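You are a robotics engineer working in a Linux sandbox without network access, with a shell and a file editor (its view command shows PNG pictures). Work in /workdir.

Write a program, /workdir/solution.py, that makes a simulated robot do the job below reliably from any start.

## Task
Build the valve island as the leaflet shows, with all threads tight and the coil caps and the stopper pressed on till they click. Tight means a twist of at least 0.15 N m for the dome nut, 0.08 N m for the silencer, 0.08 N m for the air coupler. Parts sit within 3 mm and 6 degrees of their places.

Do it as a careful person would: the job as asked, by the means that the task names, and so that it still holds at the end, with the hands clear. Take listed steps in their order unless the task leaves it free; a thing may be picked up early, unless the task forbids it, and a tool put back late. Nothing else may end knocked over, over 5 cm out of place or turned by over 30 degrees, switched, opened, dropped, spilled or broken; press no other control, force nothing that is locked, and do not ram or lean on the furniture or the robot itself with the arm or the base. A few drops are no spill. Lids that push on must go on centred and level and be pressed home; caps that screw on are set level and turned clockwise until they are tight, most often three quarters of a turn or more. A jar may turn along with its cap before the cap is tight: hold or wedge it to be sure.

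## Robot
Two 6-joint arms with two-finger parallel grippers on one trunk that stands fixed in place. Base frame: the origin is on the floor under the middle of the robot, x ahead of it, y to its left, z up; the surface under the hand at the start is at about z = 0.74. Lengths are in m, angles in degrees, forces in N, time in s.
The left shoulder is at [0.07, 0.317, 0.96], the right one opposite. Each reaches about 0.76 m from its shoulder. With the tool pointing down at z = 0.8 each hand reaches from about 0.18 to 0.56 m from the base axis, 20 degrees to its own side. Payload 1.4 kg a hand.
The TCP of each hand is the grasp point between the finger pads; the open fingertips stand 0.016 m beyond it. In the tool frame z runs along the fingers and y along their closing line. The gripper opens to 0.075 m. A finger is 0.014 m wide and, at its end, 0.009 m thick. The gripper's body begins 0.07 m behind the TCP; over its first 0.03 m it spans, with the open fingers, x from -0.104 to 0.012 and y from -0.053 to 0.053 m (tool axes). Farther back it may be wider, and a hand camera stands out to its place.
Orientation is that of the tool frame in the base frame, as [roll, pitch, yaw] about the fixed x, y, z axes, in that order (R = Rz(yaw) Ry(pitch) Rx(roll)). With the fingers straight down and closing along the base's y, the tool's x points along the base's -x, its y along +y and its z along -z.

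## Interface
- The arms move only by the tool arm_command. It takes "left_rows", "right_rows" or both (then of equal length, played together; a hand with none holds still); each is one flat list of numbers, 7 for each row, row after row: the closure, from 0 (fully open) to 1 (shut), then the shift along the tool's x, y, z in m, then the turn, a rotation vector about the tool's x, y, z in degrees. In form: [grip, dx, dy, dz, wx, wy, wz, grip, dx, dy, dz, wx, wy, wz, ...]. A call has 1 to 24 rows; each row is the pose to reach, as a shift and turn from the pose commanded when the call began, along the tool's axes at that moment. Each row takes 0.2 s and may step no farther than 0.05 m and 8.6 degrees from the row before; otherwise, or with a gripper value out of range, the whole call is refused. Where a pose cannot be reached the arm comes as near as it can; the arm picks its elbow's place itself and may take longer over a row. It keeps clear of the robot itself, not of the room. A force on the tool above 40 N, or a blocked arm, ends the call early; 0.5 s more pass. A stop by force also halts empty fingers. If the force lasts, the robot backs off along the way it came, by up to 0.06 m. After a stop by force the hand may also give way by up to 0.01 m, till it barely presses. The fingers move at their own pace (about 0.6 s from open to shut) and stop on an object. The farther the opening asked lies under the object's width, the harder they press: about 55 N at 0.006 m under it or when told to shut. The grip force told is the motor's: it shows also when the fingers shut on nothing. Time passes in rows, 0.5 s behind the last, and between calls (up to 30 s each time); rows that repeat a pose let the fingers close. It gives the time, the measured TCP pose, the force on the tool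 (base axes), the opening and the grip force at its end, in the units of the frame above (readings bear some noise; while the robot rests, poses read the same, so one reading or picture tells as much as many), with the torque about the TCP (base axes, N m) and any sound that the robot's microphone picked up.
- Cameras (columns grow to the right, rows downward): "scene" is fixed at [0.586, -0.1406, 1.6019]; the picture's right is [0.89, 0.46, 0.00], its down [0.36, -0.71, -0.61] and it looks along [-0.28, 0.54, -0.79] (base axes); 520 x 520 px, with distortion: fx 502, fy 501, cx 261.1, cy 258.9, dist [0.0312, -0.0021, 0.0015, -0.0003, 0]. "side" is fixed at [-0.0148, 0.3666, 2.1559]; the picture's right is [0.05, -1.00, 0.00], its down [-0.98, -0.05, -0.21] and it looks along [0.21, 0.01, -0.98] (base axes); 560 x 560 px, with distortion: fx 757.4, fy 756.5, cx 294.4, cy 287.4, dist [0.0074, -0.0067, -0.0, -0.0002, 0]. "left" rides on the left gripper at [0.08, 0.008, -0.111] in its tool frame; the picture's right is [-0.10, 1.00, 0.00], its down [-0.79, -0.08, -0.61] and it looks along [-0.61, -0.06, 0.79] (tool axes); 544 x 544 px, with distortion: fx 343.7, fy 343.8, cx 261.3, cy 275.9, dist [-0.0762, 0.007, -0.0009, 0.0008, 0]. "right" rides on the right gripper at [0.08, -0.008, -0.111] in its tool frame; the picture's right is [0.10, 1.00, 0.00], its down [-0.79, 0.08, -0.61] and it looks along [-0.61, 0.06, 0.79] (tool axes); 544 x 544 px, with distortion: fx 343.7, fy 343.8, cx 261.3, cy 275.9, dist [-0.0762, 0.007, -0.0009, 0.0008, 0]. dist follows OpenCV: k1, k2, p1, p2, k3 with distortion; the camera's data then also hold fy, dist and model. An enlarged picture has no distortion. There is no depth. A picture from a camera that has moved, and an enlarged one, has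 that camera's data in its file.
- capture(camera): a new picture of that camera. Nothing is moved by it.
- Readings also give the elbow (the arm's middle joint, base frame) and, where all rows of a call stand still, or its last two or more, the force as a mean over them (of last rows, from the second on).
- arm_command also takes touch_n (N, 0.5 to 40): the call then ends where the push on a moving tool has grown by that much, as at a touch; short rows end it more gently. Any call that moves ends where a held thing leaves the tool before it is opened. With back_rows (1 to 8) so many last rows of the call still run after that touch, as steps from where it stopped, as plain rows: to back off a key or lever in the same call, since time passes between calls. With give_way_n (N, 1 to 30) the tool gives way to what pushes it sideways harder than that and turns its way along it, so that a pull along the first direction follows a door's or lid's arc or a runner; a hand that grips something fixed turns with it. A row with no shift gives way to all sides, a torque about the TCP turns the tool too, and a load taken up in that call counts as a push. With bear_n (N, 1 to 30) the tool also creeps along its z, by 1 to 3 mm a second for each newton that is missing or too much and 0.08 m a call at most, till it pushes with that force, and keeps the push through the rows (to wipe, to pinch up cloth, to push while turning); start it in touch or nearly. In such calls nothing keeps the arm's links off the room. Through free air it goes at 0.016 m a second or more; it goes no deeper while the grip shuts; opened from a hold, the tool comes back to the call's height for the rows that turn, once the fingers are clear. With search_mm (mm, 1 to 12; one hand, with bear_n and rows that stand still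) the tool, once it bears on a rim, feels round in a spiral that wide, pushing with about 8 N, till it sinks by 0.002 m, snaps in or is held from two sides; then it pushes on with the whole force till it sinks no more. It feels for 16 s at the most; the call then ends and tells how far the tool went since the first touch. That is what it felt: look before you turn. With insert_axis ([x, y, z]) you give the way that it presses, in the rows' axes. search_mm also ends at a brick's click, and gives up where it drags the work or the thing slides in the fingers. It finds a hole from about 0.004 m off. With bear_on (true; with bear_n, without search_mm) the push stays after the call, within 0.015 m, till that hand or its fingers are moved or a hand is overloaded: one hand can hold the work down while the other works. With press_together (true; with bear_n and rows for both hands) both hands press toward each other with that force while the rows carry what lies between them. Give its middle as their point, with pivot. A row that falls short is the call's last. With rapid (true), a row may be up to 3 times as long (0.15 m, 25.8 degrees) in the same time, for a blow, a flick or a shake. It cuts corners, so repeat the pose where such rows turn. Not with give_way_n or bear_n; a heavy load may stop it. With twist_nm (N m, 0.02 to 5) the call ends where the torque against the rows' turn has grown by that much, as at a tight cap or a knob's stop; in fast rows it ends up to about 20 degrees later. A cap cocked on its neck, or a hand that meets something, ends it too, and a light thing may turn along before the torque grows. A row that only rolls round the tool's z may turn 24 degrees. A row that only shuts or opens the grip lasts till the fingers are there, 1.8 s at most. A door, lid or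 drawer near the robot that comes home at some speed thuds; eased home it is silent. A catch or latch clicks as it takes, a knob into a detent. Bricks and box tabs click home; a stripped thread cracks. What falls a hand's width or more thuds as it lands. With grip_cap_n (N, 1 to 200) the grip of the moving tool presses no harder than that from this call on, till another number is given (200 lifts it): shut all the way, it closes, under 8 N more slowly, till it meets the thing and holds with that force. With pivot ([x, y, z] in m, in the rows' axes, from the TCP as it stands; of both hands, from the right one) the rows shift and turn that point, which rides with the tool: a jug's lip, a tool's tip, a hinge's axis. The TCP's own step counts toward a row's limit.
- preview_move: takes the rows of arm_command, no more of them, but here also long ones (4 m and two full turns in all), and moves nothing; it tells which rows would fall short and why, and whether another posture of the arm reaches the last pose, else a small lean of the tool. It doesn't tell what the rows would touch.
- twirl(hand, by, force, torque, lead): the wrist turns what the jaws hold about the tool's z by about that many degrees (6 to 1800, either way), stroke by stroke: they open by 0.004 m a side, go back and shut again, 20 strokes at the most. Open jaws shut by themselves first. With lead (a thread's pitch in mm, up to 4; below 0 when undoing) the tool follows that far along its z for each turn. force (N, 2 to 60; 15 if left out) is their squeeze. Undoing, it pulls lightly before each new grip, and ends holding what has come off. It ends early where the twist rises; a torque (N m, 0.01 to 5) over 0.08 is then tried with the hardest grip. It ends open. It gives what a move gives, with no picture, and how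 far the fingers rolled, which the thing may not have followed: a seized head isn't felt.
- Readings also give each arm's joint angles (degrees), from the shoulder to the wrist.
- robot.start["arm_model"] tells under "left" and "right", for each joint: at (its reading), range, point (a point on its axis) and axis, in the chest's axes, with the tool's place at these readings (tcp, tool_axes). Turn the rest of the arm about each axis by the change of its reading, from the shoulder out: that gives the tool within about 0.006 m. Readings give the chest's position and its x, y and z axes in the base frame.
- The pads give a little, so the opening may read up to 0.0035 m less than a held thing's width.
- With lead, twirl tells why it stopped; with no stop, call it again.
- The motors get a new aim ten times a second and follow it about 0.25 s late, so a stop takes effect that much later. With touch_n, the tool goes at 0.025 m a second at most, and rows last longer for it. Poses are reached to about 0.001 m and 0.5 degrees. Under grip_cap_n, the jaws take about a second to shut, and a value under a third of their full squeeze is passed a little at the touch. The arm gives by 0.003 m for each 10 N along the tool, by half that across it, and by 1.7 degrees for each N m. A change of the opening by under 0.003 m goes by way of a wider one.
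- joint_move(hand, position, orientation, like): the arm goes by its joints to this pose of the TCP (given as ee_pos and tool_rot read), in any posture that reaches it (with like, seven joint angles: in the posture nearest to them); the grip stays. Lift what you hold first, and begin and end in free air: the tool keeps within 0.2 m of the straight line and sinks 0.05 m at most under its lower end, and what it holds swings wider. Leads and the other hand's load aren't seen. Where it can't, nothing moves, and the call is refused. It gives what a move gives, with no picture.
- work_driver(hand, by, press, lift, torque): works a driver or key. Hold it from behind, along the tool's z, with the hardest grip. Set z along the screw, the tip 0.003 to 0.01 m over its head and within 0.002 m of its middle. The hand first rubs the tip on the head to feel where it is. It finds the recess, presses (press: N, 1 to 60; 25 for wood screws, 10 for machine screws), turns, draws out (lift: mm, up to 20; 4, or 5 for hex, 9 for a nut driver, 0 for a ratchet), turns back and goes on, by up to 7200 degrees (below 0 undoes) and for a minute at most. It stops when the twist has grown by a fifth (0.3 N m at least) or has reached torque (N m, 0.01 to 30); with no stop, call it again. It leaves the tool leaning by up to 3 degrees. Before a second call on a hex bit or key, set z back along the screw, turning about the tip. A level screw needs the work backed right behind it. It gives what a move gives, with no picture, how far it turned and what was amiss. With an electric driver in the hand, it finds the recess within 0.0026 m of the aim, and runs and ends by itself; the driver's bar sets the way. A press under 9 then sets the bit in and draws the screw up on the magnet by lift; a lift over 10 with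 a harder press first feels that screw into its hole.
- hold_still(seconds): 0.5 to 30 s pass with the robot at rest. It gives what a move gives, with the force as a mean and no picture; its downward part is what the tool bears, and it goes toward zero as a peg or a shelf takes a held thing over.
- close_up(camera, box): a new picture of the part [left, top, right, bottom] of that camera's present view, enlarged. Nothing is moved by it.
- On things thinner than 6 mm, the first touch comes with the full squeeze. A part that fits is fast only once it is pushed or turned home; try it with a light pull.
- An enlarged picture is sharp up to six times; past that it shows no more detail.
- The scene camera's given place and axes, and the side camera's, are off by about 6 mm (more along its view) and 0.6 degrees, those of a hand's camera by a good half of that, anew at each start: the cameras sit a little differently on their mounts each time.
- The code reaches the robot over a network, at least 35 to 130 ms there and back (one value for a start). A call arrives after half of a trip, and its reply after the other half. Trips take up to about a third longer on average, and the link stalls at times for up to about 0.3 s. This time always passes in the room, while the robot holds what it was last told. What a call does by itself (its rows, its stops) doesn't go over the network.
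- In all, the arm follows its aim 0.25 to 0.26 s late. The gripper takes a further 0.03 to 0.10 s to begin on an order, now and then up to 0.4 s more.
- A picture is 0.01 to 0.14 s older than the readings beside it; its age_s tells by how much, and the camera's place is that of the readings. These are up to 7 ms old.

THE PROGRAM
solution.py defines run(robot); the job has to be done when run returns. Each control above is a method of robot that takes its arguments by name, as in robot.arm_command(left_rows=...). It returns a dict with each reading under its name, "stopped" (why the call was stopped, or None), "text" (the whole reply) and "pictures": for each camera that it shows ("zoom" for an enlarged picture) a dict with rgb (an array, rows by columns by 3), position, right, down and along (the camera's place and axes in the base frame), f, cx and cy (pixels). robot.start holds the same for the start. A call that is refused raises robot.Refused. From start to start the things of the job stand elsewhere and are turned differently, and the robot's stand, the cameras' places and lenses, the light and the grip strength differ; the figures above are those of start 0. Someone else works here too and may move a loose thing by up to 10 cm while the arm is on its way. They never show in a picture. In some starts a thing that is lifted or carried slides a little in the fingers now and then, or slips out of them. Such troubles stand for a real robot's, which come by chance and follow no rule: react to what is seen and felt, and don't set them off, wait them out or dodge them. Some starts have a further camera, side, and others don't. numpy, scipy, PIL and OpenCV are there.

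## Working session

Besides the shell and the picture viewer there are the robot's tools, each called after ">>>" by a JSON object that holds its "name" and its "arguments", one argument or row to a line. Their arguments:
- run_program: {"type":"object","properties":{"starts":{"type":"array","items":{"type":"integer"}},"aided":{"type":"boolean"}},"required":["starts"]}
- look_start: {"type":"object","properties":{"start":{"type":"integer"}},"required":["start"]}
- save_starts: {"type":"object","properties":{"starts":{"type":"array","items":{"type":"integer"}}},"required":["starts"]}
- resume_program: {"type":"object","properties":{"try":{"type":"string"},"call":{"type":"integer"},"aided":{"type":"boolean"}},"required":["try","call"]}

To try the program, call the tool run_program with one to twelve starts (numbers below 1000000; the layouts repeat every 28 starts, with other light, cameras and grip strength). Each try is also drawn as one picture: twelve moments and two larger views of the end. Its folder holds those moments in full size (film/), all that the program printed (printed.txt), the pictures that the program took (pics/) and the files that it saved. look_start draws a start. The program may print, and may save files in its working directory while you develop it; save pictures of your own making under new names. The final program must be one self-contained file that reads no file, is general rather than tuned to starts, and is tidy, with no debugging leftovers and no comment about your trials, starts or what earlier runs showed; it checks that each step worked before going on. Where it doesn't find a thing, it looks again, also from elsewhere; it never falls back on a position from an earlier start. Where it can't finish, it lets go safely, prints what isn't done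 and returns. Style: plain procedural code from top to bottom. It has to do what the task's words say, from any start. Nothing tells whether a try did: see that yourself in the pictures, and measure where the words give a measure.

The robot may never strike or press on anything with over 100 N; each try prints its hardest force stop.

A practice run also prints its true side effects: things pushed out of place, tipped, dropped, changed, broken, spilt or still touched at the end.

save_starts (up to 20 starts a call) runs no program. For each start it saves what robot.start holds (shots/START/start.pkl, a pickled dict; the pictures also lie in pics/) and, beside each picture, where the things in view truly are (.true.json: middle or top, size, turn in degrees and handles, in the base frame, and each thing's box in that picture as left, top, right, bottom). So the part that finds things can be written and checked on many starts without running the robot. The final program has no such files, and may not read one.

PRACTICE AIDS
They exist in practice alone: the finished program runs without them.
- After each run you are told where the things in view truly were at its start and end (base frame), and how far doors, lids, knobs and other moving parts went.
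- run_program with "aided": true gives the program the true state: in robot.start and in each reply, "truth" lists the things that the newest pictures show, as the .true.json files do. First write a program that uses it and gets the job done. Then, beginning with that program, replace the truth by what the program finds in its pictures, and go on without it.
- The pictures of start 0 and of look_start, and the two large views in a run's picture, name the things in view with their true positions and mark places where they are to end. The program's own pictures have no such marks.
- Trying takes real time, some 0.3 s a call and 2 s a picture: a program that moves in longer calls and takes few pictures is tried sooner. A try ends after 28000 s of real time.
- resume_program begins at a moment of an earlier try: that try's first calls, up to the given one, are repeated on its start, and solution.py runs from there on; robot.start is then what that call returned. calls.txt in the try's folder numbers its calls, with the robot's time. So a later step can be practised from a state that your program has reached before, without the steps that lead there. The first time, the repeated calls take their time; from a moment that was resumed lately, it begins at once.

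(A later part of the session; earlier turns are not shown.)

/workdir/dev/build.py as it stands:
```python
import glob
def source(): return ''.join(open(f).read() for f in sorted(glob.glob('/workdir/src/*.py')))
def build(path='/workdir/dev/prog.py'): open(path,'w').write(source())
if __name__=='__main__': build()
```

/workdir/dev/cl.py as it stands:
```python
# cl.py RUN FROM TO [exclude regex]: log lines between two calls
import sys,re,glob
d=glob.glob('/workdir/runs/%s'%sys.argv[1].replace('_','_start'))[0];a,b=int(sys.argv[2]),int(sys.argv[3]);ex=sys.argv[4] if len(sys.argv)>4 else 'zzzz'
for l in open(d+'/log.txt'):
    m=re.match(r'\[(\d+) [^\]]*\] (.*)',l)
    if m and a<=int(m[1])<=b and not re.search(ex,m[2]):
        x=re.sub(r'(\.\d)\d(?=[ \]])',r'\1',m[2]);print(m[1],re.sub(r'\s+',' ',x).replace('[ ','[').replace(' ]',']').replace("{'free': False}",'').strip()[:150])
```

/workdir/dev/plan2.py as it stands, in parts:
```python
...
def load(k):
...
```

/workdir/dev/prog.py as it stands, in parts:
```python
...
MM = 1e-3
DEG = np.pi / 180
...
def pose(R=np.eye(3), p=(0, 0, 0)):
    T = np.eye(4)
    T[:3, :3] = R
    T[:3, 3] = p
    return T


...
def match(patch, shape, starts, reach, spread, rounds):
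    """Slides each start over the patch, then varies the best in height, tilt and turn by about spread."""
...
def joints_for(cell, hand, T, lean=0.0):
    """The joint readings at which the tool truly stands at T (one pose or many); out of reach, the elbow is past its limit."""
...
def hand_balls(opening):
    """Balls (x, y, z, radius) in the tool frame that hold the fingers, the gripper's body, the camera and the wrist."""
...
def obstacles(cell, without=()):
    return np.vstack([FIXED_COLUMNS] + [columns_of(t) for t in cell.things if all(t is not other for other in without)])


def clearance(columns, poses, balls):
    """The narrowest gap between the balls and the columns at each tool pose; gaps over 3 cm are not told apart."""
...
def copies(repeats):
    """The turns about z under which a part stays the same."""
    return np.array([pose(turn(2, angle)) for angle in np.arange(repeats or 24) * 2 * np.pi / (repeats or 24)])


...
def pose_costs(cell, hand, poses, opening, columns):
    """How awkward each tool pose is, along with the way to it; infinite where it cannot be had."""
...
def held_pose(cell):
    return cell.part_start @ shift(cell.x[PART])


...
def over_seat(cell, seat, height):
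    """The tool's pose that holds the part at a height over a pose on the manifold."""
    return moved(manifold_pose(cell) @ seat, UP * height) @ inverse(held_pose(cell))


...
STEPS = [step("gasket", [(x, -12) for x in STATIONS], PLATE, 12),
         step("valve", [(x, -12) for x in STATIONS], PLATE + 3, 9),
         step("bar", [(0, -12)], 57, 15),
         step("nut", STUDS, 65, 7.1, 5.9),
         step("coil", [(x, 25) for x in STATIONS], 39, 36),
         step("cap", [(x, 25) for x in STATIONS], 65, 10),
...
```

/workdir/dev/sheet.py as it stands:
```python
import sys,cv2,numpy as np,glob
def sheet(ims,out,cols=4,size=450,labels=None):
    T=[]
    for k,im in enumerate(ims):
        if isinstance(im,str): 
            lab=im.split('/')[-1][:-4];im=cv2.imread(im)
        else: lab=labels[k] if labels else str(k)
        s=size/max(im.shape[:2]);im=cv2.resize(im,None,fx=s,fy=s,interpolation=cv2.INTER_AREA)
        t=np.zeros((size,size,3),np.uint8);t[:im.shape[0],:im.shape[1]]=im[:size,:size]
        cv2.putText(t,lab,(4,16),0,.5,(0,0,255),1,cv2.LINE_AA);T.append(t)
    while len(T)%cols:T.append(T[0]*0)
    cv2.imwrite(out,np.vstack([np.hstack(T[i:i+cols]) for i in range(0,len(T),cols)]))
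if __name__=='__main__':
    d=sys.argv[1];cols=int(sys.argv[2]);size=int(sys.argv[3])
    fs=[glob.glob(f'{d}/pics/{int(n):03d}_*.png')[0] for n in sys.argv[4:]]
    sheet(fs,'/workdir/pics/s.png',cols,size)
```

```bash
cd /workdir; python dev/cl.py 030_32 66 135 'STOCK|RECOVER|drive' | cut -c1-130; python - <<'EOF'
import sys;sys.path.insert(0,'/workdir/dev')
from util import *
c=pickle.load(open('/workdir/runs/030_start32/mishap107.pkl','rb'))
print(held_pose(c));print(c.holder,c.arms[c.holder].width)
seat=STEPS[0][1]
for g in seat.pose@copies(2):
    T=over_seat(c,g,0);print(joints_for(c,c.holder,T)/DEG,pose_costs(c,c.holder,T[None],c.arms[c.holder].width,obstacles(c,[c.handled])),clearance(obstacles(c,[c.handled]),T[None],hand_balls(c.arms[c.holder].width))/MM)
EOF
```

```text
68 measure 22 work OK q 0.7 sup 458 strain 2.5 moved [-1.4 0.3 -0.4] [0. 0.2 -0.1]
69 measure 23 work OK q 0.8 sup 627 strain 12.4 moved [-0.2 -0.0 0.1] [0.0 0.1 0.0]
69 measure 24 gasket OK q 0.8 sup 286 strain 1.6 moved [0.0 -0.1 -0.0] [-0.2 -0.0 -0.4]
69 seat off [3.7 -2.8 32.8] [-1.3 -3.6 0.9] F [-3.9 1.9 -0.5] M [0.0 -0.0 0.0] w 47.0
71 measure 25 work OK q 0.7 sup 746 strain 0.9 moved [-0.0 -0.5 0.4] [-0.1 0.0 0.0]
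71 measure 26 gasket OK q 0.8 sup 288 strain 0.7 moved [0.0 -0.0 -0.0] [-0.1 -0.0 -0.3]
71 seat off [-0.4 -2.0 20.3] [-0.6 -1.3 0.0] F [-0.2 0.3 0.1] M [0. 0.0 0.0] w 47.0
73 measure 27 work OK q 0.7 sup 858 strain 0.8 moved [-0.4 -0.0 0.5] [-0.0 0.0 0.0]
73 measure 28 gasket OK q 0.7 sup 268 strain 0.2 moved [0.0 -0.0 -0.] [-0.1 0.0 -0.1]
73 seat off [0.0 -0.1 6.1] [0.2 0.2 -0.3] F [0.1 -0.4 0.] M [0.0 0. 0.0] w 47.0
73 ENTERED gasket tries 1 off [0.0 -0.1 6.1] [0.2 0.2 -0.3] F [0.1 -0.4 0.] M [0.0 0. 0.0] w 47.0
78 measure 29 work OK q 0.7 sup 500 strain 0.8 moved [-0.1 -0.4 -0.7] [0.0 -0.0 -0.1]
79 measure 30 gasket OK q 0.8 sup 166 strain 0.5 moved [-0.4 0.0 0.2] [0.0 0.0 0.8]
79 CHECK gasket [0.1 -0.0 0.0] [-0.0 -0.0 0.8] manifold [18.4 -1.1 0.6]
79 DONE gasket
79 WORK gasket [0. -12.]
79 plan gasket left cost 12.4 w 24 tilt 41 relay askew 0 gasket [676. 81. -0.] up [-0. 0. 1.]
82 measure 31 gasket OK q 0.8 sup 140 strain 0.3 moved [0.9 0.0 -0.4] [0.1 -0.1 0.2]
84 measure 32 gasket OK q 0.7 sup 258 strain 0.5 moved [-0.2 0.4 -0.5] [0.0 -0.0 -0.0]
86 shut gasket from 48.2 to 23.0 (24.0) site in tool [9.2 0.6 13.8]
88 measure 33 gasket OK q 0.8 sup 160 strain 0.3 moved [-0.0 -0.1 -0.3] [-0.0 -0.0 0.0]
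88 release cost 7.2 [405. -262.] lean 0 up 1.0
91 measure 34 gasket OK q 0.7 sup 275 strain 0.1 moved [-0.0 -0.1 -0.0] [-0.0 0.0 -0.0]
94 WORK gasket [0. -12.]
94 plan gasket right cost 5.7 w 48 tilt 12 gasket [407. -265. 0.] up [0. 0. 1.]
98 measure 35 gasket OK q 0.8 sup 157 strain 1.0 moved [-1.0 1.4 -0.7] [-0.0 0.1 0.1]
100 measure 36 gasket OK q 0.7 sup 384 strain 0.6 moved [0.3 0.2 -0.0] [-0.0 0. 0.0]
102 shut gasket from 57.2 to 47.8 (48.0) site in tool [2.2 -0.6 13.9]
104 measure 37 gasket OK q 0.8 sup 190 strain 1.3 moved [0.6 -0.2 0.1] [0.0 -0.1 0.2]
106 measure 38 work OK q 0.8 sup 629 strain 2.4 moved [1.7 -0.0 0.4] [-0.1 -0.2 0.1]
107 measure 39 work OK q 0.8 sup 736 strain 4.0 moved [0.0 0.1 0.1] [0.0 -0.0 0.1]
107 measure 40 gasket OK q 0.7 sup 234 strain 0.2 moved [0.0 0.0 -0.0] [0.0 0.2 0.0]
107 seat off [-1.4 -1.4 34.9] [2.0 -2.0 0.0] F [0.1 -0.8 0.7] M [0. 0.0 0.0] w 47.8
107 MISHAP RuntimeError('the gasket has slid too far in the fingers') in ['fetch', 'enter']
108 release cost 0.7 [521. -294.] lean 0 up 1.0
110 measure 41 gasket OK q 0.7 sup 304 strain 0.1 moved [0.0 -0.0 -0.0] [0. -0.1 0.0]
123 WORK gasket [0. -12.]
123 plan gasket right cost 5.0 w 48 tilt 12 gasket [523. -292. 0.] up [-0. 0. 1.]
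125 measure 42 gasket OK q 0.8 sup 158 strain 1.7 moved [-2. -1.2 -1.0] [-0.0 0.1 0.1]
127 measure 43 gasket OK q 0.7 sup 386 strain 1.5 moved [-0.1 0.7 -0.3] [-0.0 0.0 0.0]
129 shut gasket from 71.4 to 47.4 (48.0) site in tool [1.0 -0.6 13.2]
131 measure 44 gasket OK q 0.8 sup 195 strain 1.1 moved [0.5 -0.2 -0.0] [0.0 -0.0 0.1]
133 measure 45 work OK q 0.8 sup 635 strain 1.0 moved [0.9 -0.2 -0.1] [-0.1 -0.1 -0.0]
134 measure 46 work OK q 0.8 sup 764 strain 6.1 moved [-0.0 0.1 0.0] [0.0 -0.0 0.2]
134 measure 47 gasket OK q 0.8 sup 241 strain 0.2 moved [0.1 0.0 -0.1] [0.0 0.0 0.0]
134 seat off [-1.5 0.2 32.5] [1.9 -2.0 0.2] F [0.2 -0.6 2.] M [-0.0 0.0 0.0] w 47.4
134 MISHAP RuntimeError('the gasket has slid too far in the fingers') in ['fetch', 'enter']
135 release cost 0.6 [523. -279.] lean 0 up 1.0
[[-0.98  0.   -0.21  0.  ]
 [ 0.    1.   -0.   -0.  ]
 [ 0.21 -0.   -0.98  0.02]
 [ 0.    0.    0.    1.  ]]
right 0.0478
[31.37 58.32 61.67 53.44  8.09 49.39] [inf] [-1.54]
[  30.14   62.11   54.35   72.63  -10.52 -129.36] [inf] [-1.53]
```

```bash
cd /workdir; python dev/cl.py 030_33 76 142 'RECOVER|drive' | cut -c1-170 | grep -v "measure.*OK"; python - <<'EOF'
import sys;sys.path.insert(0,'/workdir/dev')
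from util import *
import glob,re
L=open('/workdir/runs/030_start33/log.txt').read()
def at(c):return [int(m[1]) for m in re.finditer(r'\[%d [^\]]*\]\s+measure (\d+)'%c,L)]
ns=[]
for c in list(range(84,142))+[410]:ns+=at(c)[-1:]
print(ns)
fs=[glob.glob('/workdir/runs/030_start33/m/%03d_*.jpg'%n)[0] for n in ns]
a=[cv2.putText(cv2.resize(cv2.imread(f),(300,300)),f[-14:-4],(5,20),0,.6,(0,255,255)) for f in fs[-20:]]
while len(a)<20:a.append(a[0]*0)
cv2.imwrite('/workdir/dev/v.png',np.vstack([np.hstack(a[i:i+5]) for i in range(0,20,5)]))
EOF
```

```text
77 CHECK gasket [-0.2 0.4 0.1] [0.1 0.1 -0.0] manifold [7.5 8.9 -1.0]
77 DONE gasket
77 WORK gasket [0. -12.]
77 plan gasket left cost 5.4 w 24 tilt 0 gasket [421. 177. -0.] up [0. -0. 1.]
83 shut gasket from 36.3 to 23.2 (24.0) site in tool [2.1 0.0 14.4]
86 STOP arm_command stopped in row 17 (left hand): the held thing left the tool; the commanded pose is now the measured one
87 release cost 0.7 [505. 225.] lean 0 up 1.0
89 measure 34 gasket FAIL q 0.0 sup 0 strain -1.0 moved [0. 0. 0.] [0. 0. 0.]
89 measure 35 gasket FAIL q 0.0 sup 0 strain -1.0 moved [0. 0. 0.] [0. 0. 0.]
89 measure 36 gasket FAIL q 0.0 sup 0 strain -1.0 moved [0. 0. 0.] [0. 0. 0.]
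89 MISHAP RuntimeError('the gasket is not in the fingers as it was') in ['free_hands', 'put_aside', 'find_in_hand']
101 STOCK 2 None gone ['nut [572. -197. 0.] up [-0. 0. 1.]'] new ['gasket [443. 92. 25.] up [0.1 0.0 0.9]', 'nut [572. -197. 0.] up [-0. 0. 1.]'] missing 
101 WORK gasket [0. -12.]
101 plan gasket left cost 7.2 w 48 tilt 2 gasket [443. 92. 25.] up [0.1 0.0 0.9]
108 shut gasket from 62.6 to 47.5 (48.0) site in tool [0.2 -0.5 15.4]
113 measure 41 work FAIL q 0.4 sup 357 strain -1.0 moved [0. 0. 0.] [0. 0. 0.]
113 seat off [-1.2 -1.4 31.8] [-1.2 2.9 -0.5] F [-0.8 0.2 -0.2] M [0.0 -0.0 0.0] w 47.5
115 measure 43 work FAIL q 0.3 sup 257 strain -1.0 moved [0. 0. 0.] [0. 0. 0.]
116 seat off [-0.8 -0.3 21.2] [-0.5 1.5 -0.1] F [-0.3 0.1 1.1] M [0.0 -0.0 -0.0] w 47.5
118 measure 46 work FAIL q 0.2 sup 305 strain -1.0 moved [0. 0. 0.] [0. 0. 0.]
119 seat off [0. -0.1 6.9] [0.0 -0.2 0.0] F [-1.1 0. 1.3] M [0.0 -0.0 0.0] w 47.5
119 ENTERED gasket tries 1 off [-0. -0.1 6.8] [0.0 -0.2 0.0] F [-1.1 0. 1.3] M [0.0 -0.0 0.0] w 47.5
131 CHECK gasket [-0.0 -0.5 1.8] [0.8 4.0 0.1] manifold [8.3 9.9 -1.0]
131 DONE gasket
131 WORK gasket [46. -12.]
131 plan gasket left cost 7.7 w 24 tilt 35 gasket [638. 362. -0.] up [0. -0. 1.]
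137 shut gasket from 47.7 to 23.2 (24.0) site in tool [1.5 -0.8 17.4]
141 measure 58 work FAIL q 0.4 sup 517 strain -1.0 moved [0. 0. 0.] [0. 0. 0.]
141 measure 59 work FAIL q 0.4 sup 496 strain -1.0 moved [0. 0. 0.] [0. 0. 0.]
141 measure 60 work FAIL q 0.4 sup 518 strain -1.0 moved [0. 0. 0.] [0. 0. 0.]
141 MISHAP RuntimeError('the manifold is not where it was') in ['fetch', 'enter', 'look_at_seat', 'find_work']
[33, 36, 37, 38, 39, 40, 42, 43, 45, 46, 48, 49, 50, 51, 52, 53, 54, 55, 56, 57, 60, 170]
```

View /workdir/dev/v.png

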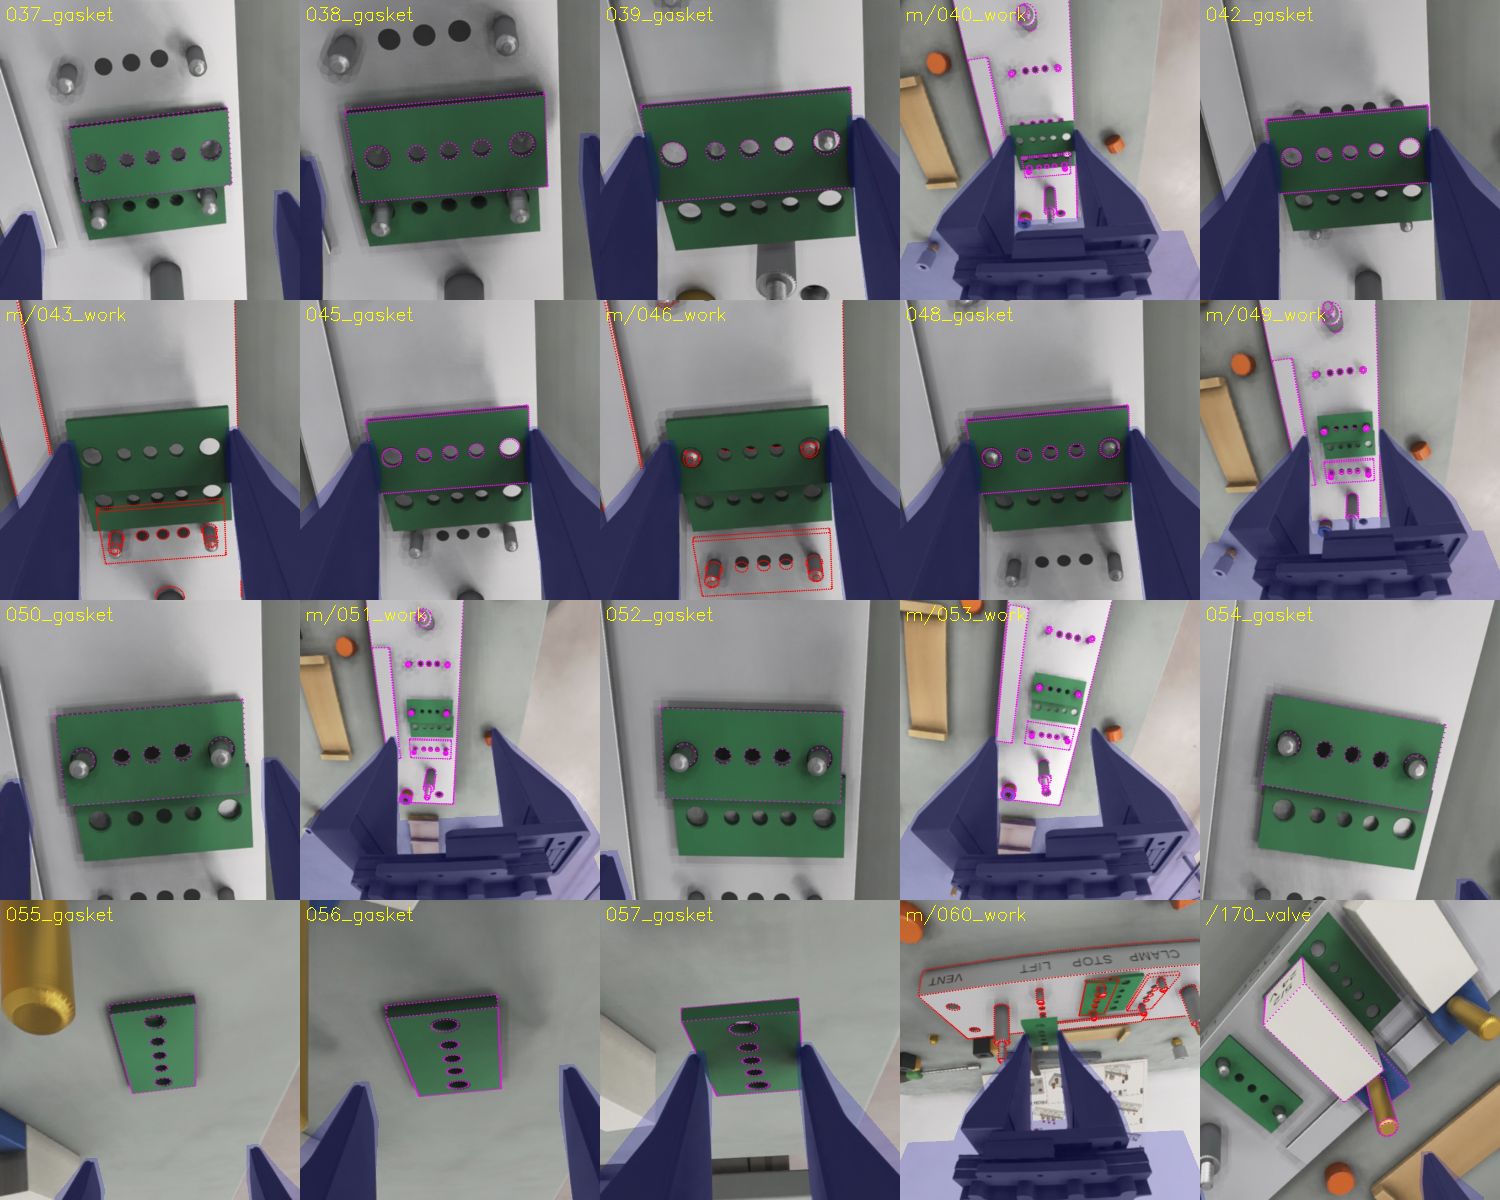

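```bash
cd /workdir; python dev/cl.py 030_37 268 310 'RECOVER' | cut -c1-250 | grep -v "measure.*OK"; python dev/cl.py 030_37 440 1250 'RECOVER|drive|measure|stroke|turned|shut|seat|WORK' | grep -v "gone \[\] new \[\]" | cut -c1-200 | head -30; python dev/cl.py 030_50 690 735 'RECOVER|drive' | cut -c1-200 | grep -v "measure.*OK"
```

```text
268 drive left 4 err [5.1 -3.1 15.7] dq [0.0 -0. -3.6 2.8 -0.0 0.0] F [-0.3 0.7 -0.6] Mz 0.0 w 30.5 z 121.6
270 CHECK bar [0.0 -0.3 -1.3] [1.7 -0.1 0.0] manifold [-1.3 4.8 -0.4]
270 DONE bar
270 WORK nut [-80. -12.]
270 plan nut left cost 4.3 w 10 tilt 25 nut [455. -115. -0.] up [0. 0. 1.]
271 drive left 16 err [-0.2 -1.1 -5.2] dq [-0.2 0.3 0.5 -1.0 0.4 0.1] F [-2. 2.5 0.7] Mz 0.0 w 34.5 z 50.6
273 drive left 6 err [2.7 -2.8 7.7] dq [-0.0 -0.7 0.0 -0.4 0.1 0.0] F [-2.2 1.1 1.5] Mz 0.0 w 34.5 z 39.3
275 drive left 6 err [-0.7 0.0 -0.3] dq [-0.0 -0.0 0.2 -0.1 0.0 -0.0] F [-1.3 1. 1.6] Mz 0.0 w 34.5 z 20.4
276 shut nut from 34.5 to 12.5 (10.0) site in tool [1.9 0.4 15.3]
277 drive left 4 err [0.8 -0.5 0.1] dq [0.0 -0.0 0.1 -0.4 -0.0 -0.1] F [-0.5 1.5 -1.2] Mz 0.0 w 12.5 z 55.8
279 STOP arm_command stopped in row 4 (left hand): the held thing left the tool; the commanded pose is now the measured one
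279 HEARD thud
279 MISHAP RuntimeError('stopped in row 4 (left hand): the held thing left the tool; the commanded pose is now the measured one') in ['fetch', 'enter', 'a
282 drive left 31 err [8.1 -0.3 -3.0] dq [-2.7 -0.1 0.8 -0.5 1.4 0.5] F [-0.3 1. 0.5] Mz -0.0 w 10.2 z 262.7
291 STOCK 3 None gone [] new [] missing {'nut': 1}
291 WORK nut [-80. -12.]
291 plan nut right cost 13.6 w 10 tilt 54 relay askew 3 nut [736. -88. -0.] up [0. -0. 1.]
292 drive right 23 err [0.4 10.1 -6.4] dq [0.8 0.2 0.7 -0.2 0.4 0.0] F [-4.1 1.7 -0.2] Mz -0.0 w 35.0 z 147.6
293 drive right 15 err [-1.6 -7.6 2.8] dq [-0.5 -2.2 3.8 -1.2 -0.2 0.2] F [-2.4 -1.7 1.2] Mz 0.0 w 35.0 z 56.1
295 drive right 7 err [1.1 -1.8 -1.2] dq [-0.1 0.4 -0.6 0.1 0.0 0.0] F [-4.7 -1.7 1.5] Mz 0.0 w 35.0 z 28.3
296 measure 126 nut FAIL q 0.3 sup 37 strain -1.0 moved [0. 0. 0.] [0. 0. 0.]
297 drive right 4 err [0.5 0.5 -0.2] dq [0.1 0.4 -0.9 0.5 -0.3 0.0] F [-2.2 -0.8 1.3] Mz 0.0 w 35.0 z 17.8
298 shut nut from 35.0 to 8.9 (10.2) site in tool [-0.2 -0.1 12.4]
299 drive right 4 err [1.0 0.6 -0.5] dq [0.0 0.8 -1.6 0.7 0.0 0.0] F [2.8 1.5 -0.4] Mz 0.0 w 8.9 z 53.2
300 release cost 3.4 [383. 71.] lean 16 up 1.0
301 drive right 22 err [2.0 -0.0 2.0] dq [-0.2 -0.1 -0.2 0.1 0.0 0.1] F [-0.2 -0.3 0.4] Mz 0.0 w 8.9 z 44.1
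303 drive right 6 err [0.7 0.6 2.1] dq [0.0 -0.1 -0.1 0.1 -0.1 0.2] F [-1.2 -0.6 1.5] Mz 0.0 w 8.9 z 22.0
305 drive right 4 err [1.7 -0.3 0.2] dq [-0.1 -0.0 0.2 -0.6 -0.0 0.1] F [-0.2 -0.5 -0.7] Mz 0.0 w 25.7 z 47.2
305 WORK nut [-80. -12.]
305 plan nut left cost 2.2 w 10 tilt 0 nut [384. 72. 0.] up [0. 0. 1.]
307 drive right 31 err [-1.3 1.7 -0.3] dq [-0.4 0.2 -0.1 0.5 0.2 0.5] F [0.3 -1.6 -0.3] Mz -0.0 w 25.7 z 265.5
309 drive left 32 err [15.2 8.1 5.3] dq [1.9 0.1 -1.6 0.5 0.6 -1.0] F [-0.6 -0.3 0.6] Mz 0.0 w 24.9 z 59.6
458 CHECK nut [-0.0 0.4 0.0] [-0.1 -1.1 1.5] manifold [-2.2 2.8 -0.3]
458 DONE nut
527 MISHAP RuntimeError('no nut is to be found') in ['fetch']
603 MISHAP RuntimeError('no nut is to be found') in ['fetch']
673 MISHAP RuntimeError('no nut is to be found') in ['fetch']
745 MISHAP RuntimeError('no nut is to be found') in ['fetch']
819 MISHAP RuntimeError('no nut is to be found') in ['fetch']
891 MISHAP RuntimeError('no nut is to be found') in ['fetch']
960 MISHAP RuntimeError('no nut is to be found') in ['fetch']
998 STOCK 156 left gone [] new ['nut [583. -34. 7.] up [0.2 0.9 0.3]'] missing {}
998 plan nut right cost 14.4 w 10 tilt 45 relay askew 18 nut [583. -34. 7.] up [0.2 0.9 0.3]
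1060 MISHAP RuntimeError('no nut is to be found') in ['fetch']
1071 STOCK 177 None gone [] new ['cap [560. -106. -0.] up [0. 0. 1.]', 'coupler [589. -37. -0.] up [0. 0. 1.]'] missing {'nut': 1}
1137 MISHAP RuntimeError('no nut is to be found') in ['fetch']
1147 STOCK 198 None gone [] new ['cap [560. -106. -0.] up [0. 0. 1.]', 'coupler [589. -37. -0.] up [0. 0. 1.]'] missing {'nut': 1}
1163 STOCK 201 left gone [] new ['nut [584. -32. 6.] up [0.0 0.9 0.1]'] missing {}
1163 plan nut right cost 18.0 w 10 tilt 38 relay askew 21 nut [584. -32. 6.] up [0.0 0.9 0.1]
1247 MISHAP RuntimeError('no nut is to be found') in ['fetch']
691 seat off [-1.5 -1.6 37.5] [-1.1 0.9 0.3] F [0.7 0.1 1.2] M [0.0 0.0 0.0] w 20.8
693 seat off [0.0 -0.7 33.0] [-0.2 0.1 -0.1] F [1.5 0.5 4.1] M [0.0 0.0 -0.0] w 20.8
696 seat off [-0.0 -1.6 41.7] [-0.4 1.0 -0.0] F [1.2 -0.3 1.3] M [0. 0.0 0.0] w 20.8
698 seat off [1.4 -1.9 33.1] [-0.9 -0.1 0.1] F [0.4 0.7 6.2] M [-0.0 0.0 -0.0] w 20.8
701 seat off [-0.0 -2.4 37.7] [-1.2 0.6 0.2] F [0.8 -0.4 0.8] M [-0.0 0.0 0.0] w 20.8
703 seat off [0.5 -1.1 32.8] [-0.3 -0.0 0.1] F [-0.3 -0.2 4.8] M [-0.0 0.0 0.0] w 20.8
703 ENTERED coil tries 4 off [0.4 -0.5 32.2] [-0.1 0.0 0.2] F [-0.3 -0.2 4.8] M [-0.0 0.0 0.0] w 20.8
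709 measure 286 coil FAIL q 0.3 sup 52 strain -1.0 moved [0. 0. 0.] [0. 0. 0.]
710 measure 287 coil FAIL q 0.3 sup 62 strain -1.0 moved [0. 0. 0.] [0. 0. 0.]
713 measure 289 coil FAIL q 0.2 sup 29 strain -1.0 moved [0. 0. 0.] [0. 0. 0.]
714 measure 290 coil FAIL q 0.3 sup 126 strain -1.0 moved [0. 0. 0.] [0. 0. 0.]
717 measure 292 coil FAIL q 0.2 sup 31 strain -1.0 moved [0. 0. 0.] [0. 0. 0.]
718 measure 293 coil FAIL q 0.3 sup 64 strain -1.0 moved [0. 0. 0.] [0. 0. 0.]
718 CHECK coil [0. 0. 0.] [0. 0. 0.] manifold [9.3 -7.5 -0.9]
718 MISHAP RuntimeError('the coil does not sit right') in ['check_seat']
727 STOCK 2 None gone [] new ['coil [482. -89. 15.] up [0.0 1. -0.0]'] missing {}
727 WORK coil [46. 25.]
727 plan coil right cost 20.9 w 18 tilt 3 relay askew 12 coil [482. -89. 15.] up [0.0 1. -0.0]
730 measure 294 coil FAIL q 0.2 sup 22 strain -1.0 moved [0. 0. 0.] [0. 0. 0.]
731 STOCK 3 right gone [] new ['coil [515. -100. 11.] up [1. 0. 0.]'] missing {}
731 WORK coil [46. 25.]
731 plan coil right cost 19.9 w 18 tilt 13 relay askew 14 coil [515. -100. 11.] up [1. 0. 0.]
734 WORK coil [46. 25.]
734 no plan
734 MISHAP RuntimeError('no grasp is open on a coil') in ['fetch']
```

View /workdir/runs/030_start37/film.png

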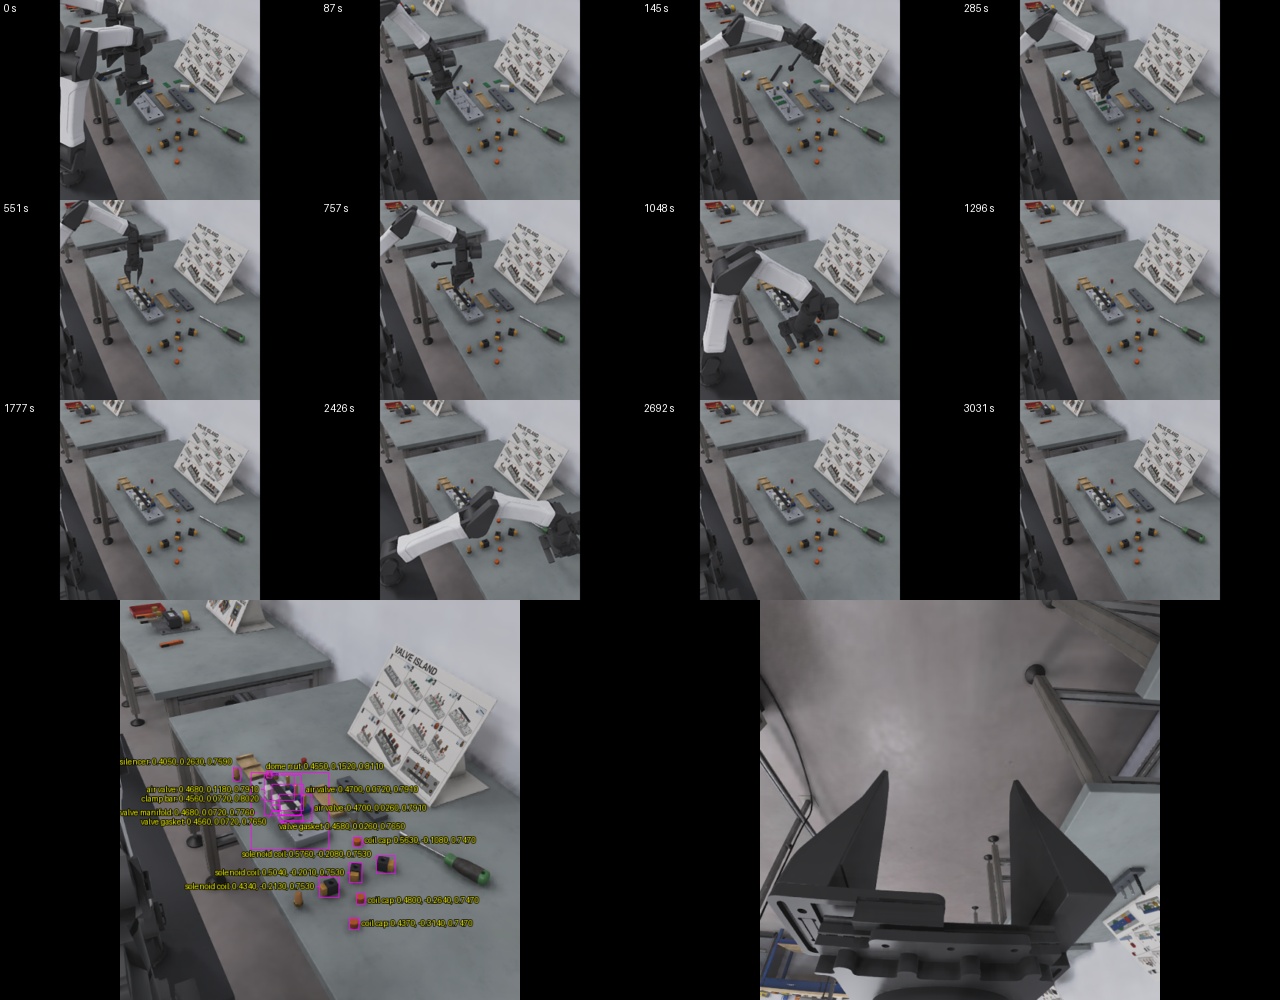

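```bash
cd /workdir; cat > dev/t.py <<'EOF'
from util import *
for d in sorted(glob.glob('/workdir/runs/0[123]*')):
    try:L=open(d+'/log.txt').read().split('\n')
    except Exception:continue
    shut=None;n=0;ev=[]
    for i,l in enumerate(L):
        m=re.match(r'\[(\d+) (\d+)/[^\]]*\]\s+(.*)',l)
        if not m:continue
        x=m[3]
        if x.startswith('plan '):n+=1;plan=x.split()
        if x.startswith('shut'):shut=(int(m[1]),int(m[2]),x.split()[1],x.split()[5],x.split()[6])
        if 'STOP' in x and 'left the tool' in x and shut:ev.append('%s w%s%s +%dcalls +%ds row%s%s'%(shut[2],shut[3],shut[4],int(m[1])-shut[0],int(m[2])-shut[1],x.split()[5],' thud' if 'thud' in L[i+1] else ''))
        if 'MISHAP' in x and 'not in the fingers' in x and 'free_hands' not in x:ev.append('NF %s +%d'%(shut[2],int(m[1])-shut[0]))
    if n>5 or ev:print(d[14:],n,ev)
EOF
OMP_NUM_THREADS=1 python dev/t.py
```

```text
014_start24 8 []
015_start24 10 []
023_start24 12 []
023_start3 7 []
025_start24 12 ['nut w12.6(10.0) +3calls +4s row9']
025_start3 11 ['coil w21.1(22.0) +27calls +35s row1']
026_start1 8 []
026_start24 12 []
026_start7 16 []
028_start13 8 []
029_start31 32 []
029_start35 27 []
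029_start39 24 []
029_start43 22 []
029_start44 27 []
029_start52 23 []
030_start29 41 ['valve w21.2(22.0) +3calls +2s row2']
030_start32 17 ['gasket w47.4(48.0) +31calls +46s row1']
030_start33 18 ['gasket w23.2(24.0) +3calls +5s row17', 'valve w21.3(22.0) +3calls +4s row1', 'NF valve +2', 'valve w21.6(22.0) +3calls +3s row1']
030_start34 33 []
030_start37 16 ['NF valve +4', 'nut w12.5(10.0) +3calls +2s row4 thud']
030_start41 18 []
030_start47 23 []
030_start50 18 []
030_start59 26 []
030_start67 34 []
```

```bash
cd /workdir; python dev/cl.py 030_41 110 196 'RECOVER|STOCK|WORK|z 2[0-9][0-9]' | cut -c1-160; python dev/cl.py 030_29 1030 1105 'RECOVER|STOCK|WORK|z 2[0-9][0-9]' | cut -c1-160
```

```text
110 drive left 4 err [2.3 -4.5 6.9] dq [-0.0 -0.0 -1.5 0.7 -0.0 -0.1] F [1.4 -3.6 -0.5] Mz -0.0 w 40.0 z 75.5
111 measure 41 work OK q 0.7 sup 644 strain 0.9 moved [0.4 -0.6 0.5] [-0.0 -0.0 -0.0]
112 measure 42 gasket OK q 0.8 sup 135 strain 0.5 moved [0.3 -0.6 -0.0] [-0.4 -0.3 -0.2]
112 CHECK gasket [0.3 -0.5 0.1] [-0.4 -0.2 -0.2] manifold [-4.1 17.2 0.3]
112 DONE gasket
112 plan gasket left cost 15.7 w 24 tilt 32 relay askew 5 gasket [151. 261. -0.] up [-0. 0. 1.]
114 drive left 32 err [-0.7 0.4 -2.4] dq [0.1 0.2 0.3 -0.7 -0.0 -0.2] F [0.6 0.3 1.2] Mz -0.0 w 34.5 z 42.6
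115 measure 43 gasket OK q 0.8 sup 25 strain 1.1 moved [3.4 -2.4 -0.1] [-0.0 -0.0 0.0]
116 drive left 6 err [-4.0 -0.6 0.0] dq [-0.2 0.1 0.5 -0.0 0.1 -0.0] F [0.4 0.1 -1.1] Mz 0.0 w 34.5 z 25.5 T
117 measure 44 gasket FAIL q 0.0 sup 0 strain 0.0 moved [0. 0. 0.] [0. 0. 0.]
118 drive left 5 err [4.0 1.0 6.9] dq [-0.1 -1.6 -0.6 1.9 0.3 0.1] F [2.9 1.9 9.2] Mz -0.1 w 34.5 z 19.7
118 MISHAP RuntimeError('the fingers are held up on their way down') in ['fetch', 'take', 'reach_grip']
119 drive left 4 err [8.8 3.9 5.5] dq [0.6 -0.8 -1.7 1.6 0.1 -0.5] F [-0.9 -0.1 -0.6] Mz 0.0 w 34.5 z 54.9 T
129 plan gasket left cost 18.8 w 24 tilt 33 relay askew 0 gasket [151. 261. -0.] up [-0. 0. 1.]
130 drive left 17 err [0.9 0.1 -6.5] dq [0.0 1.4 -0.1 -1.4 -0.1 -0.1] F [-0.6 -0.9 0.6] Mz -0.0 w 30.3 z 37.9 T
131 measure 45 gasket OK q 0.8 sup 30 strain 0.8 moved [3.0 -1.9 -0.3] [-0.0 0.0 0.2]
132 drive left 6 err [1.0 -0.1 -1.2] dq [-0.2 0.3 -0.3 -0.1 0.0 0.1] F [-0.5 -0.3 1.5] Mz 0.0 w 30.3 z 23.9 T
133 measure 46 gasket OK q 0.8 sup 25 strain 1.0 moved [0.1 -0.5 -0.1] [-0.0 0.0 -0.0]
134 drive left 5 err [5.2 1.5 7.5] dq [-0.2 -1.5 -1.1 2.4 0.3 0.1] F [3.6 2.6 11.6] Mz -0.1 w 30.3 z 20.1
134 MISHAP RuntimeError('the fingers are held up on their way down') in ['fetch', 'take', 'reach_grip']
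135 drive left 4 err [2.1 0.4 1.7] dq [-0.0 -0.3 -0.4 0.4 -0.0 -0.3] F [-0.1 -0.6 -1.1] Mz 0.0 w 30.3 z 51.3
145 plan gasket left cost 20.4 w 24 tilt 33 relay askew 0 gasket [151. 261. -0.] up [-0. 0. 1.]
146 drive left 17 err [1.1 1.6 -4.8] dq [0.5 1.6 -0.6 -0.5 -0.0 -0.5] F [-0.6 -0.2 0.7] Mz 0.0 w 30.3 z 40.3 T
147 measure 47 gasket OK q 0.8 sup 26 strain 0.9 moved [3.9 -0.3 0.0] [0.0 -0.0 -0.1]
148 drive left 6 err [1.3 -1.1 -1.3] dq [-0.3 0.2 -0.1 -0.3 -0.1 0.4] F [-0.2 -0.7 0.5] Mz -0.0 w 30.3 z 24.3
149 measure 48 gasket OK q 0.8 sup 23 strain 1.7 moved [-0.3 -1.0 -0.0] [-0.0 0.0 0.1]
150 drive left 5 err [3.7 0.6 7.1] dq [-0.2 -1.0 -1.1 2.5 0.1 0.0] F [4.6 2.3 12.1] Mz -0.1 w 30.0 z 20.2
150 MISHAP RuntimeError('the fingers are held up on their way down') in ['fetch', 'take', 'reach_grip']
151 drive left 4 err [4.5 5.8 3.1] dq [1.0 0.1 -1.6 1.6 0.5 -0.9] F [-0.2 0. -1.2] Mz 0.0 w 30.1 z 52.8 T
161 plan gasket left cost 22.2 w 24 tilt 28 relay askew 15 gasket [151. 261. -0.] up [-0. 0. 1.]
162 drive left 18 err [-3.2 -0.8 -5.2] dq [-0.1 0.6 0.9 -1.7 -0.1 0.1] F [0. -0.8 0.7] Mz 0.0 w 39.4 z 41.6 T
163 measure 49 gasket FAIL q 0.0 sup 0 strain 0.0 moved [0. 0. 0.] [0. 0. 0.]
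174 plan gasket left cost 24.8 w 24 tilt 32 relay askew 10 gasket [151. 261. -0.] up [-0. 0. 1.]
175 drive left 18 err [0.5 -1.2 -1.0] dq [-0.3 0.3 -0.2 -0.1 -0.0 0.2] F [0.3 -0.4 0.6] Mz -0.0 w 35.3 z 44.8 T
176 measure 50 gasket OK q 0.8 sup 18 strain 0.8 moved [3.4 -1.0 0.0] [0.0 -0.0 -0.0]
177 drive left 6 err [-0.2 -0.3 0.6] dq [-0.3 -0.1 -0.0 0.2 0.1 0.0] F [-0.4 -1. 0.9] Mz -0.0 w 35.3 z 27.0
178 measure 51 gasket FAIL q 0.0 sup 0 strain 0.0 moved [0. 0. 0.] [0. 0. 0.]
179 drive left 5 err [1.9 1.0 6.6] dq [-0.0 -1.2 -0.5 2.0 0.3 -0.0] F [4. 1.3 9.] Mz -0.1 w 35.2 z 20.2
179 MISHAP RuntimeError('the fingers are held up on their way down') in ['fetch', 'take', 'reach_grip']
180 drive left 4 err [5.8 4.2 3.8] dq [0.6 0.0 -1.7 1.7 0.5 -0.9] F [-0.1 -0.7 -1.] Mz 0.0 w 35.5 z 53.8 T
190 plan gasket left cost 26.8 w 24 tilt 33 relay askew 0 gasket [151. 261. -0.] up [-0. 0. 1.]
191 drive left 17 err [-0.8 -1.1 -6.0] dq [-0.0 1.3 0.1 -1.3 -0.3 -0.1] F [0.5 -0.9 1.2] Mz -0.0 w 32.0 z 38.4 T
192 measure 52 gasket OK q 0.8 sup 25 strain 0.7 moved [3.2 -0.9 -0.0] [0.0 -0.0 0.1]
193 drive left 6 err [2.3 0.1 -0.9] dq [-0.0 0.3 -0.5 0.0 -0. 0.1] F [0.3 -0.7 0.8] Mz 0.0 w 30.6 z 24.1 T
194 measure 53 gasket OK q 0.8 sup 25 strain 1.2 moved [0.1 -0.5 -0.1] [-0.0 0.0 -0.0]
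195 drive left 5 err [3.6 1.2 7.6] dq [-0.2 -1.5 -0.8 2.3 0.4 0.2] F [4.3 2. 10.7] Mz -0.1 w 30.6 z 20.0
195 MISHAP RuntimeError('the fingers are held up on their way down') in ['fetch', 'take', 'reach_grip']
196 drive left 4 err [3.7 3.5 2.1] dq [0.6 -0.0 -1.0 1.0 0.2 -0.5] F [0. -1.1 -1.8] Mz 0.0 w 30.6 z 51.7 T
1030 STOP arm_command stopped in row 3 (right hand): the torque grew by the amount asked; the commanded pose is now the measured one
1030 drive right 11 {'twist_nm': 0.11599999999999999} err [0.3 0.7 -0.2] dq [1.9 0.1 -0.2 0.0 0.1 19.3] F [0.1 1.1 0.4] Mz -0.1 w 15.8 z 41.9
1030 turned 3 total 1076 twist 0.1 True off [0.3 0.7 -0.2] [-0.1 0.1] F [0.1 1.1 0.4] M [-0.1 -0.0 -0.1] w 15.8
1032 drive right 5 err [0.2 -6.5 3.2] dq [-0.6 -0.8 0.7 0.0 -0. 1.4] F [0. -0.3 -1.1] Mz 0.0 w 32.4 z 86.9
1033 measure 367 work OK q 0.7 sup 550 strain 2.7 moved [1.8 0.8 0.2] [0.1 -0.1 -0.1]
1034 measure 368 silencer OK q 0.7 sup 104 strain 0.3 moved [0.4 0.0 0.0] [0.1 0.0 1.8]
1034 CHECK silencer [-0.1 0.1 0.2] [-0.1 0.0 1.8] manifold [1.0 -13.2 0.5]
1034 DONE silencer
1034 plan coupler right cost 35.3 w 22 tilt 40 relay askew 1 coupler [541. 9. 11.] up [0. 1. 0.]
1035 drive right 10 err [-1.1 0.3 -1.6] dq [0.2 0.2 -0.3 0.5 -0.2 0.7] F [-2.2 0.6 0.1] Mz -0.0 w 27.5 z 178.8
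1036 drive right 12 err [1.9 0. 2.5] dq [-0.1 -0.1 -0.1 -0.2 0.4 -0.0] F [3.6 1.5 -1.] Mz 0.0 w 27.5 z 56.3
1037 measure 369 coupler OK q 0.6 sup 71 strain 1.3 moved [-2.1 -0. -1.8] [-0.1 1.6 0.0]
1038 drive right 7 err [0.5 -0.5 0.1] dq [-0.0 0.3 -0.6 0.4 0.0 0.1] F [-3.8 -1.7 1.3] Mz -0.0 w 27.5 z 34.9
1039 measure 370 coupler OK q 0.4 sup 65 strain 1.2 moved [-0.2 -0.5 0.5] [-0.1 -0.2 -0.]
1040 drive right 6 err [2.5 0.8 6.1] dq [-0.1 -0.8 0.4 -0.5 0.2 -0.4] F [4.3 0.7 0.2] Mz -0.0 w 27.5 z 26.4
1040 MISHAP RuntimeError('the fingers are held up on their way down') in ['fetch', 'take', 'reach_grip']
1041 drive right 4 err [2.7 0.5 0.8] dq [-0.0 1.1 -2.4 0.9 -0.0 -0.1] F [-2.4 -0.1 0.6] Mz -0.0 w 27.5 z 58.4
1052 plan coupler left cost 35.6 w 17 tilt 33 relay askew 0 coupler [541. 9. 11.] up [0. 1. 0.]
1054 drive left 34 err [-2.9 -3.2 -3.2] dq [-0.6 0.2 0.0 0.0 0.5 0.2] F [-2. 0.7 1.2] Mz 0.0 w 26.0 z 50.5
1055 measure 371 coupler OK q 0.5 sup 53 strain 0.2 moved [0.0 -0.2 0.0] [0.0 -0.1 -0.0]
1056 drive left 6 err [1.8 -1.1 0.9] dq [-0.0 0.2 -0.5 0.1 -0.0 0.1] F [-1.9 0. 0.8] Mz 0.0 w 26.0 z 34.7
1057 measure 372 coupler OK q 0.4 sup 70 strain 0.4 moved [0.4 -0.1 -0.5] [0.0 0.0 -0.0]
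1058 drive left 5 err [1.8 -0.2 4.1] dq [0.1 -0.3 0.0 -0.1 -0.2 0.3] F [-2.4 0.3 1.7] Mz -0.0 w 25.9 z 27.4
1059 drive left 4 err [1.1 -1.6 4.4] dq [-0.0 -0.3 -0.0 -0.1 -0.4 0.2] F [-2.3 1.2 2.8] Mz -0.0 w 25.9 z 27.8
1060 drive left 4 err [0.7 -1.6 3.5] dq [-0.0 -0.2 -0.0 -0.1 -0.4 0.2] F [-2.4 0.7 3.3] Mz 0.0 w 25.9 z 27.0
1061 drive left 4 err [1.0 -0.8 3.3] dq [0.0 -0.2 -0.0 -0.1 -0.4 0.1] F [-1.6 0.9 3.3] Mz 0.0 w 26.1 z 27.0
1062 drive left 4 err [0.7 -1.3 3.3] dq [0.0 -0.2 -0.0 -0.1 -0.4 0.1] F [-0.6 0.6 4.] Mz 0.0 w 26.1 z 27.1
1062 MISHAP RuntimeError('the fingers are held up on their way down') in ['fetch', 'take', 'reach_grip']
1063 drive left 4 err [2.4 -0.8 0.7] dq [-0.0 0.2 -0.6 0.0 0.2 -0.1] F [2.3 -1.3 -0.4] Mz 0.0 w 26.3 z 57.8
1074 plan coupler left cost 38.5 w 17 tilt 31 relay askew 0 coupler [541. 9. 11.] up [0. 1. 0.]
1076 drive left 32 err [-1.6 1.3 -2.7] dq [0.0 0.0 0.4 -0.2 0.0 -0.2] F [-2. 2. 0.6] Mz 0.0 w 26.3 z 50.5
1077 measure 373 coupler OK q 0.5 sup 50 strain 0.2 moved [0.8 0.2 -0.0] [0.0 -0.9 0.0]
1078 drive left 6 err [-0.8 -0.5 -0.3] dq [-0.1 0.0 -0.1 0.3 0.1 -0.0] F [-2.8 1.5 1.7] Mz 0.0 w 26.3 z 32.9
1079 measure 374 coupler OK q 0.4 sup 71 strain 0.8 moved [-0.5 -0.3 -0.4] [0.0 0.1 -0.0]
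1080 drive left 5 err [0.4 -0.7 4.8] dq [0.0 -0.5 0.2 -0.0 -0.2 0.0] F [-1.8 1.9 2.] Mz 0.0 w 26.2 z 27.6
1081 drive left 4 err [2.1 -1.3 4.7] dq [0.0 -0.2 -0.2 -0.1 -0.4 0.0] F [-3.9 1.4 2.3] Mz 0.0 w 26.2 z 27.4
1082 drive left 5 err [1.1 -2.7 3.8] dq [-0.1 -0.1 -0.3 -0.0 -0.4 0.0] F [-1.2 0.4 3.2] Mz 0.0 w 26.0 z 27.3
1083 drive left 5 err [1.8 -0.4 3.1] dq [0.1 -0.1 -0.2 -0.0 -0.4 -0.0] F [-0.6 0.3 3.4] Mz 0.0 w 26.0 z 26.8
1084 drive left 4 err [2.0 -1.9 4.0] dq [0.0 -0.1 -0.3 -0.1 -0.4 0.0] F [0.8 0.6 4.4] Mz -0.0 w 26.0 z 27.5
1084 MISHAP RuntimeError('the fingers are held up on their way down') in ['fetch', 'take', 'reach_grip']
1085 drive left 4 err [-0.7 -0.7 -3.0] dq [-0.1 0.4 -0.2 0.1 0.1 0.1] F [1.4 -0.9 -0.9] Mz 0.0 w 26.3 z 54.5
1096 plan coupler left cost 37.4 w 42 tilt 20 relay askew 7 coupler [542. 9. 11.] up [0. 1. 0.]
1098 drive left 28 err [-3.2 -1.6 0.1] dq [-0.1 -1.1 2.1 -1.3 -0.6 -0.2] F [-3.6 1.6 -1.] Mz 0.0 w 52.3 z 130.7
1099 drive left 13 err [0.7 3.6 17.0] dq [0.4 -2.9 2.2 0.0 -0.4 -0.3] F [0.8 -0.5 5.] Mz -0.0 w 51.9 z 76.6
1100 measure 375 coupler OK q 0.5 sup 70 strain 2.1 moved [1.7 1.1 -3.1] [-0.0 -0.3 0.2]
1101 drive left 8 err [-0.9 2.0 32.8] dq [0.6 -3.5 -0.2 3.0 -1.9 -0.4] F [-6.7 5.2 10.5] Mz -0.2 w 52.0 z 69.9
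1102 measure 376 coupler OK q 0.5 sup 134 strain 2.1 moved [-1.2 -0.5 0.1] [-0.1 -0.3 -0.0]
1103 drive left 8 err [5.5 -1.3 32.6] dq [0.8 -3.0 -0.8 1.8 -2.3 -0.4] F [0.8 -0.2 1.7] Mz 0.0 w 52.0 z 57.6
1104 STOP arm_command stopped in row 1 (left hand): the force on the tool passed its limit at 40 N (the readings are from after the stop); the commanded po
1104 MISHAP RuntimeError('stopped in row 1 (left hand): the force on the tool passed its limit at 40 N (the readings are from after the stop); the commande
1105 drive left 4 err [0.3 3.5 -0.9] dq [0.3 -0.3 0.8 -0.1 0.1 0.] F [-3.9 1. 0.7] Mz 0.0 w 52.2 z 68.9
```

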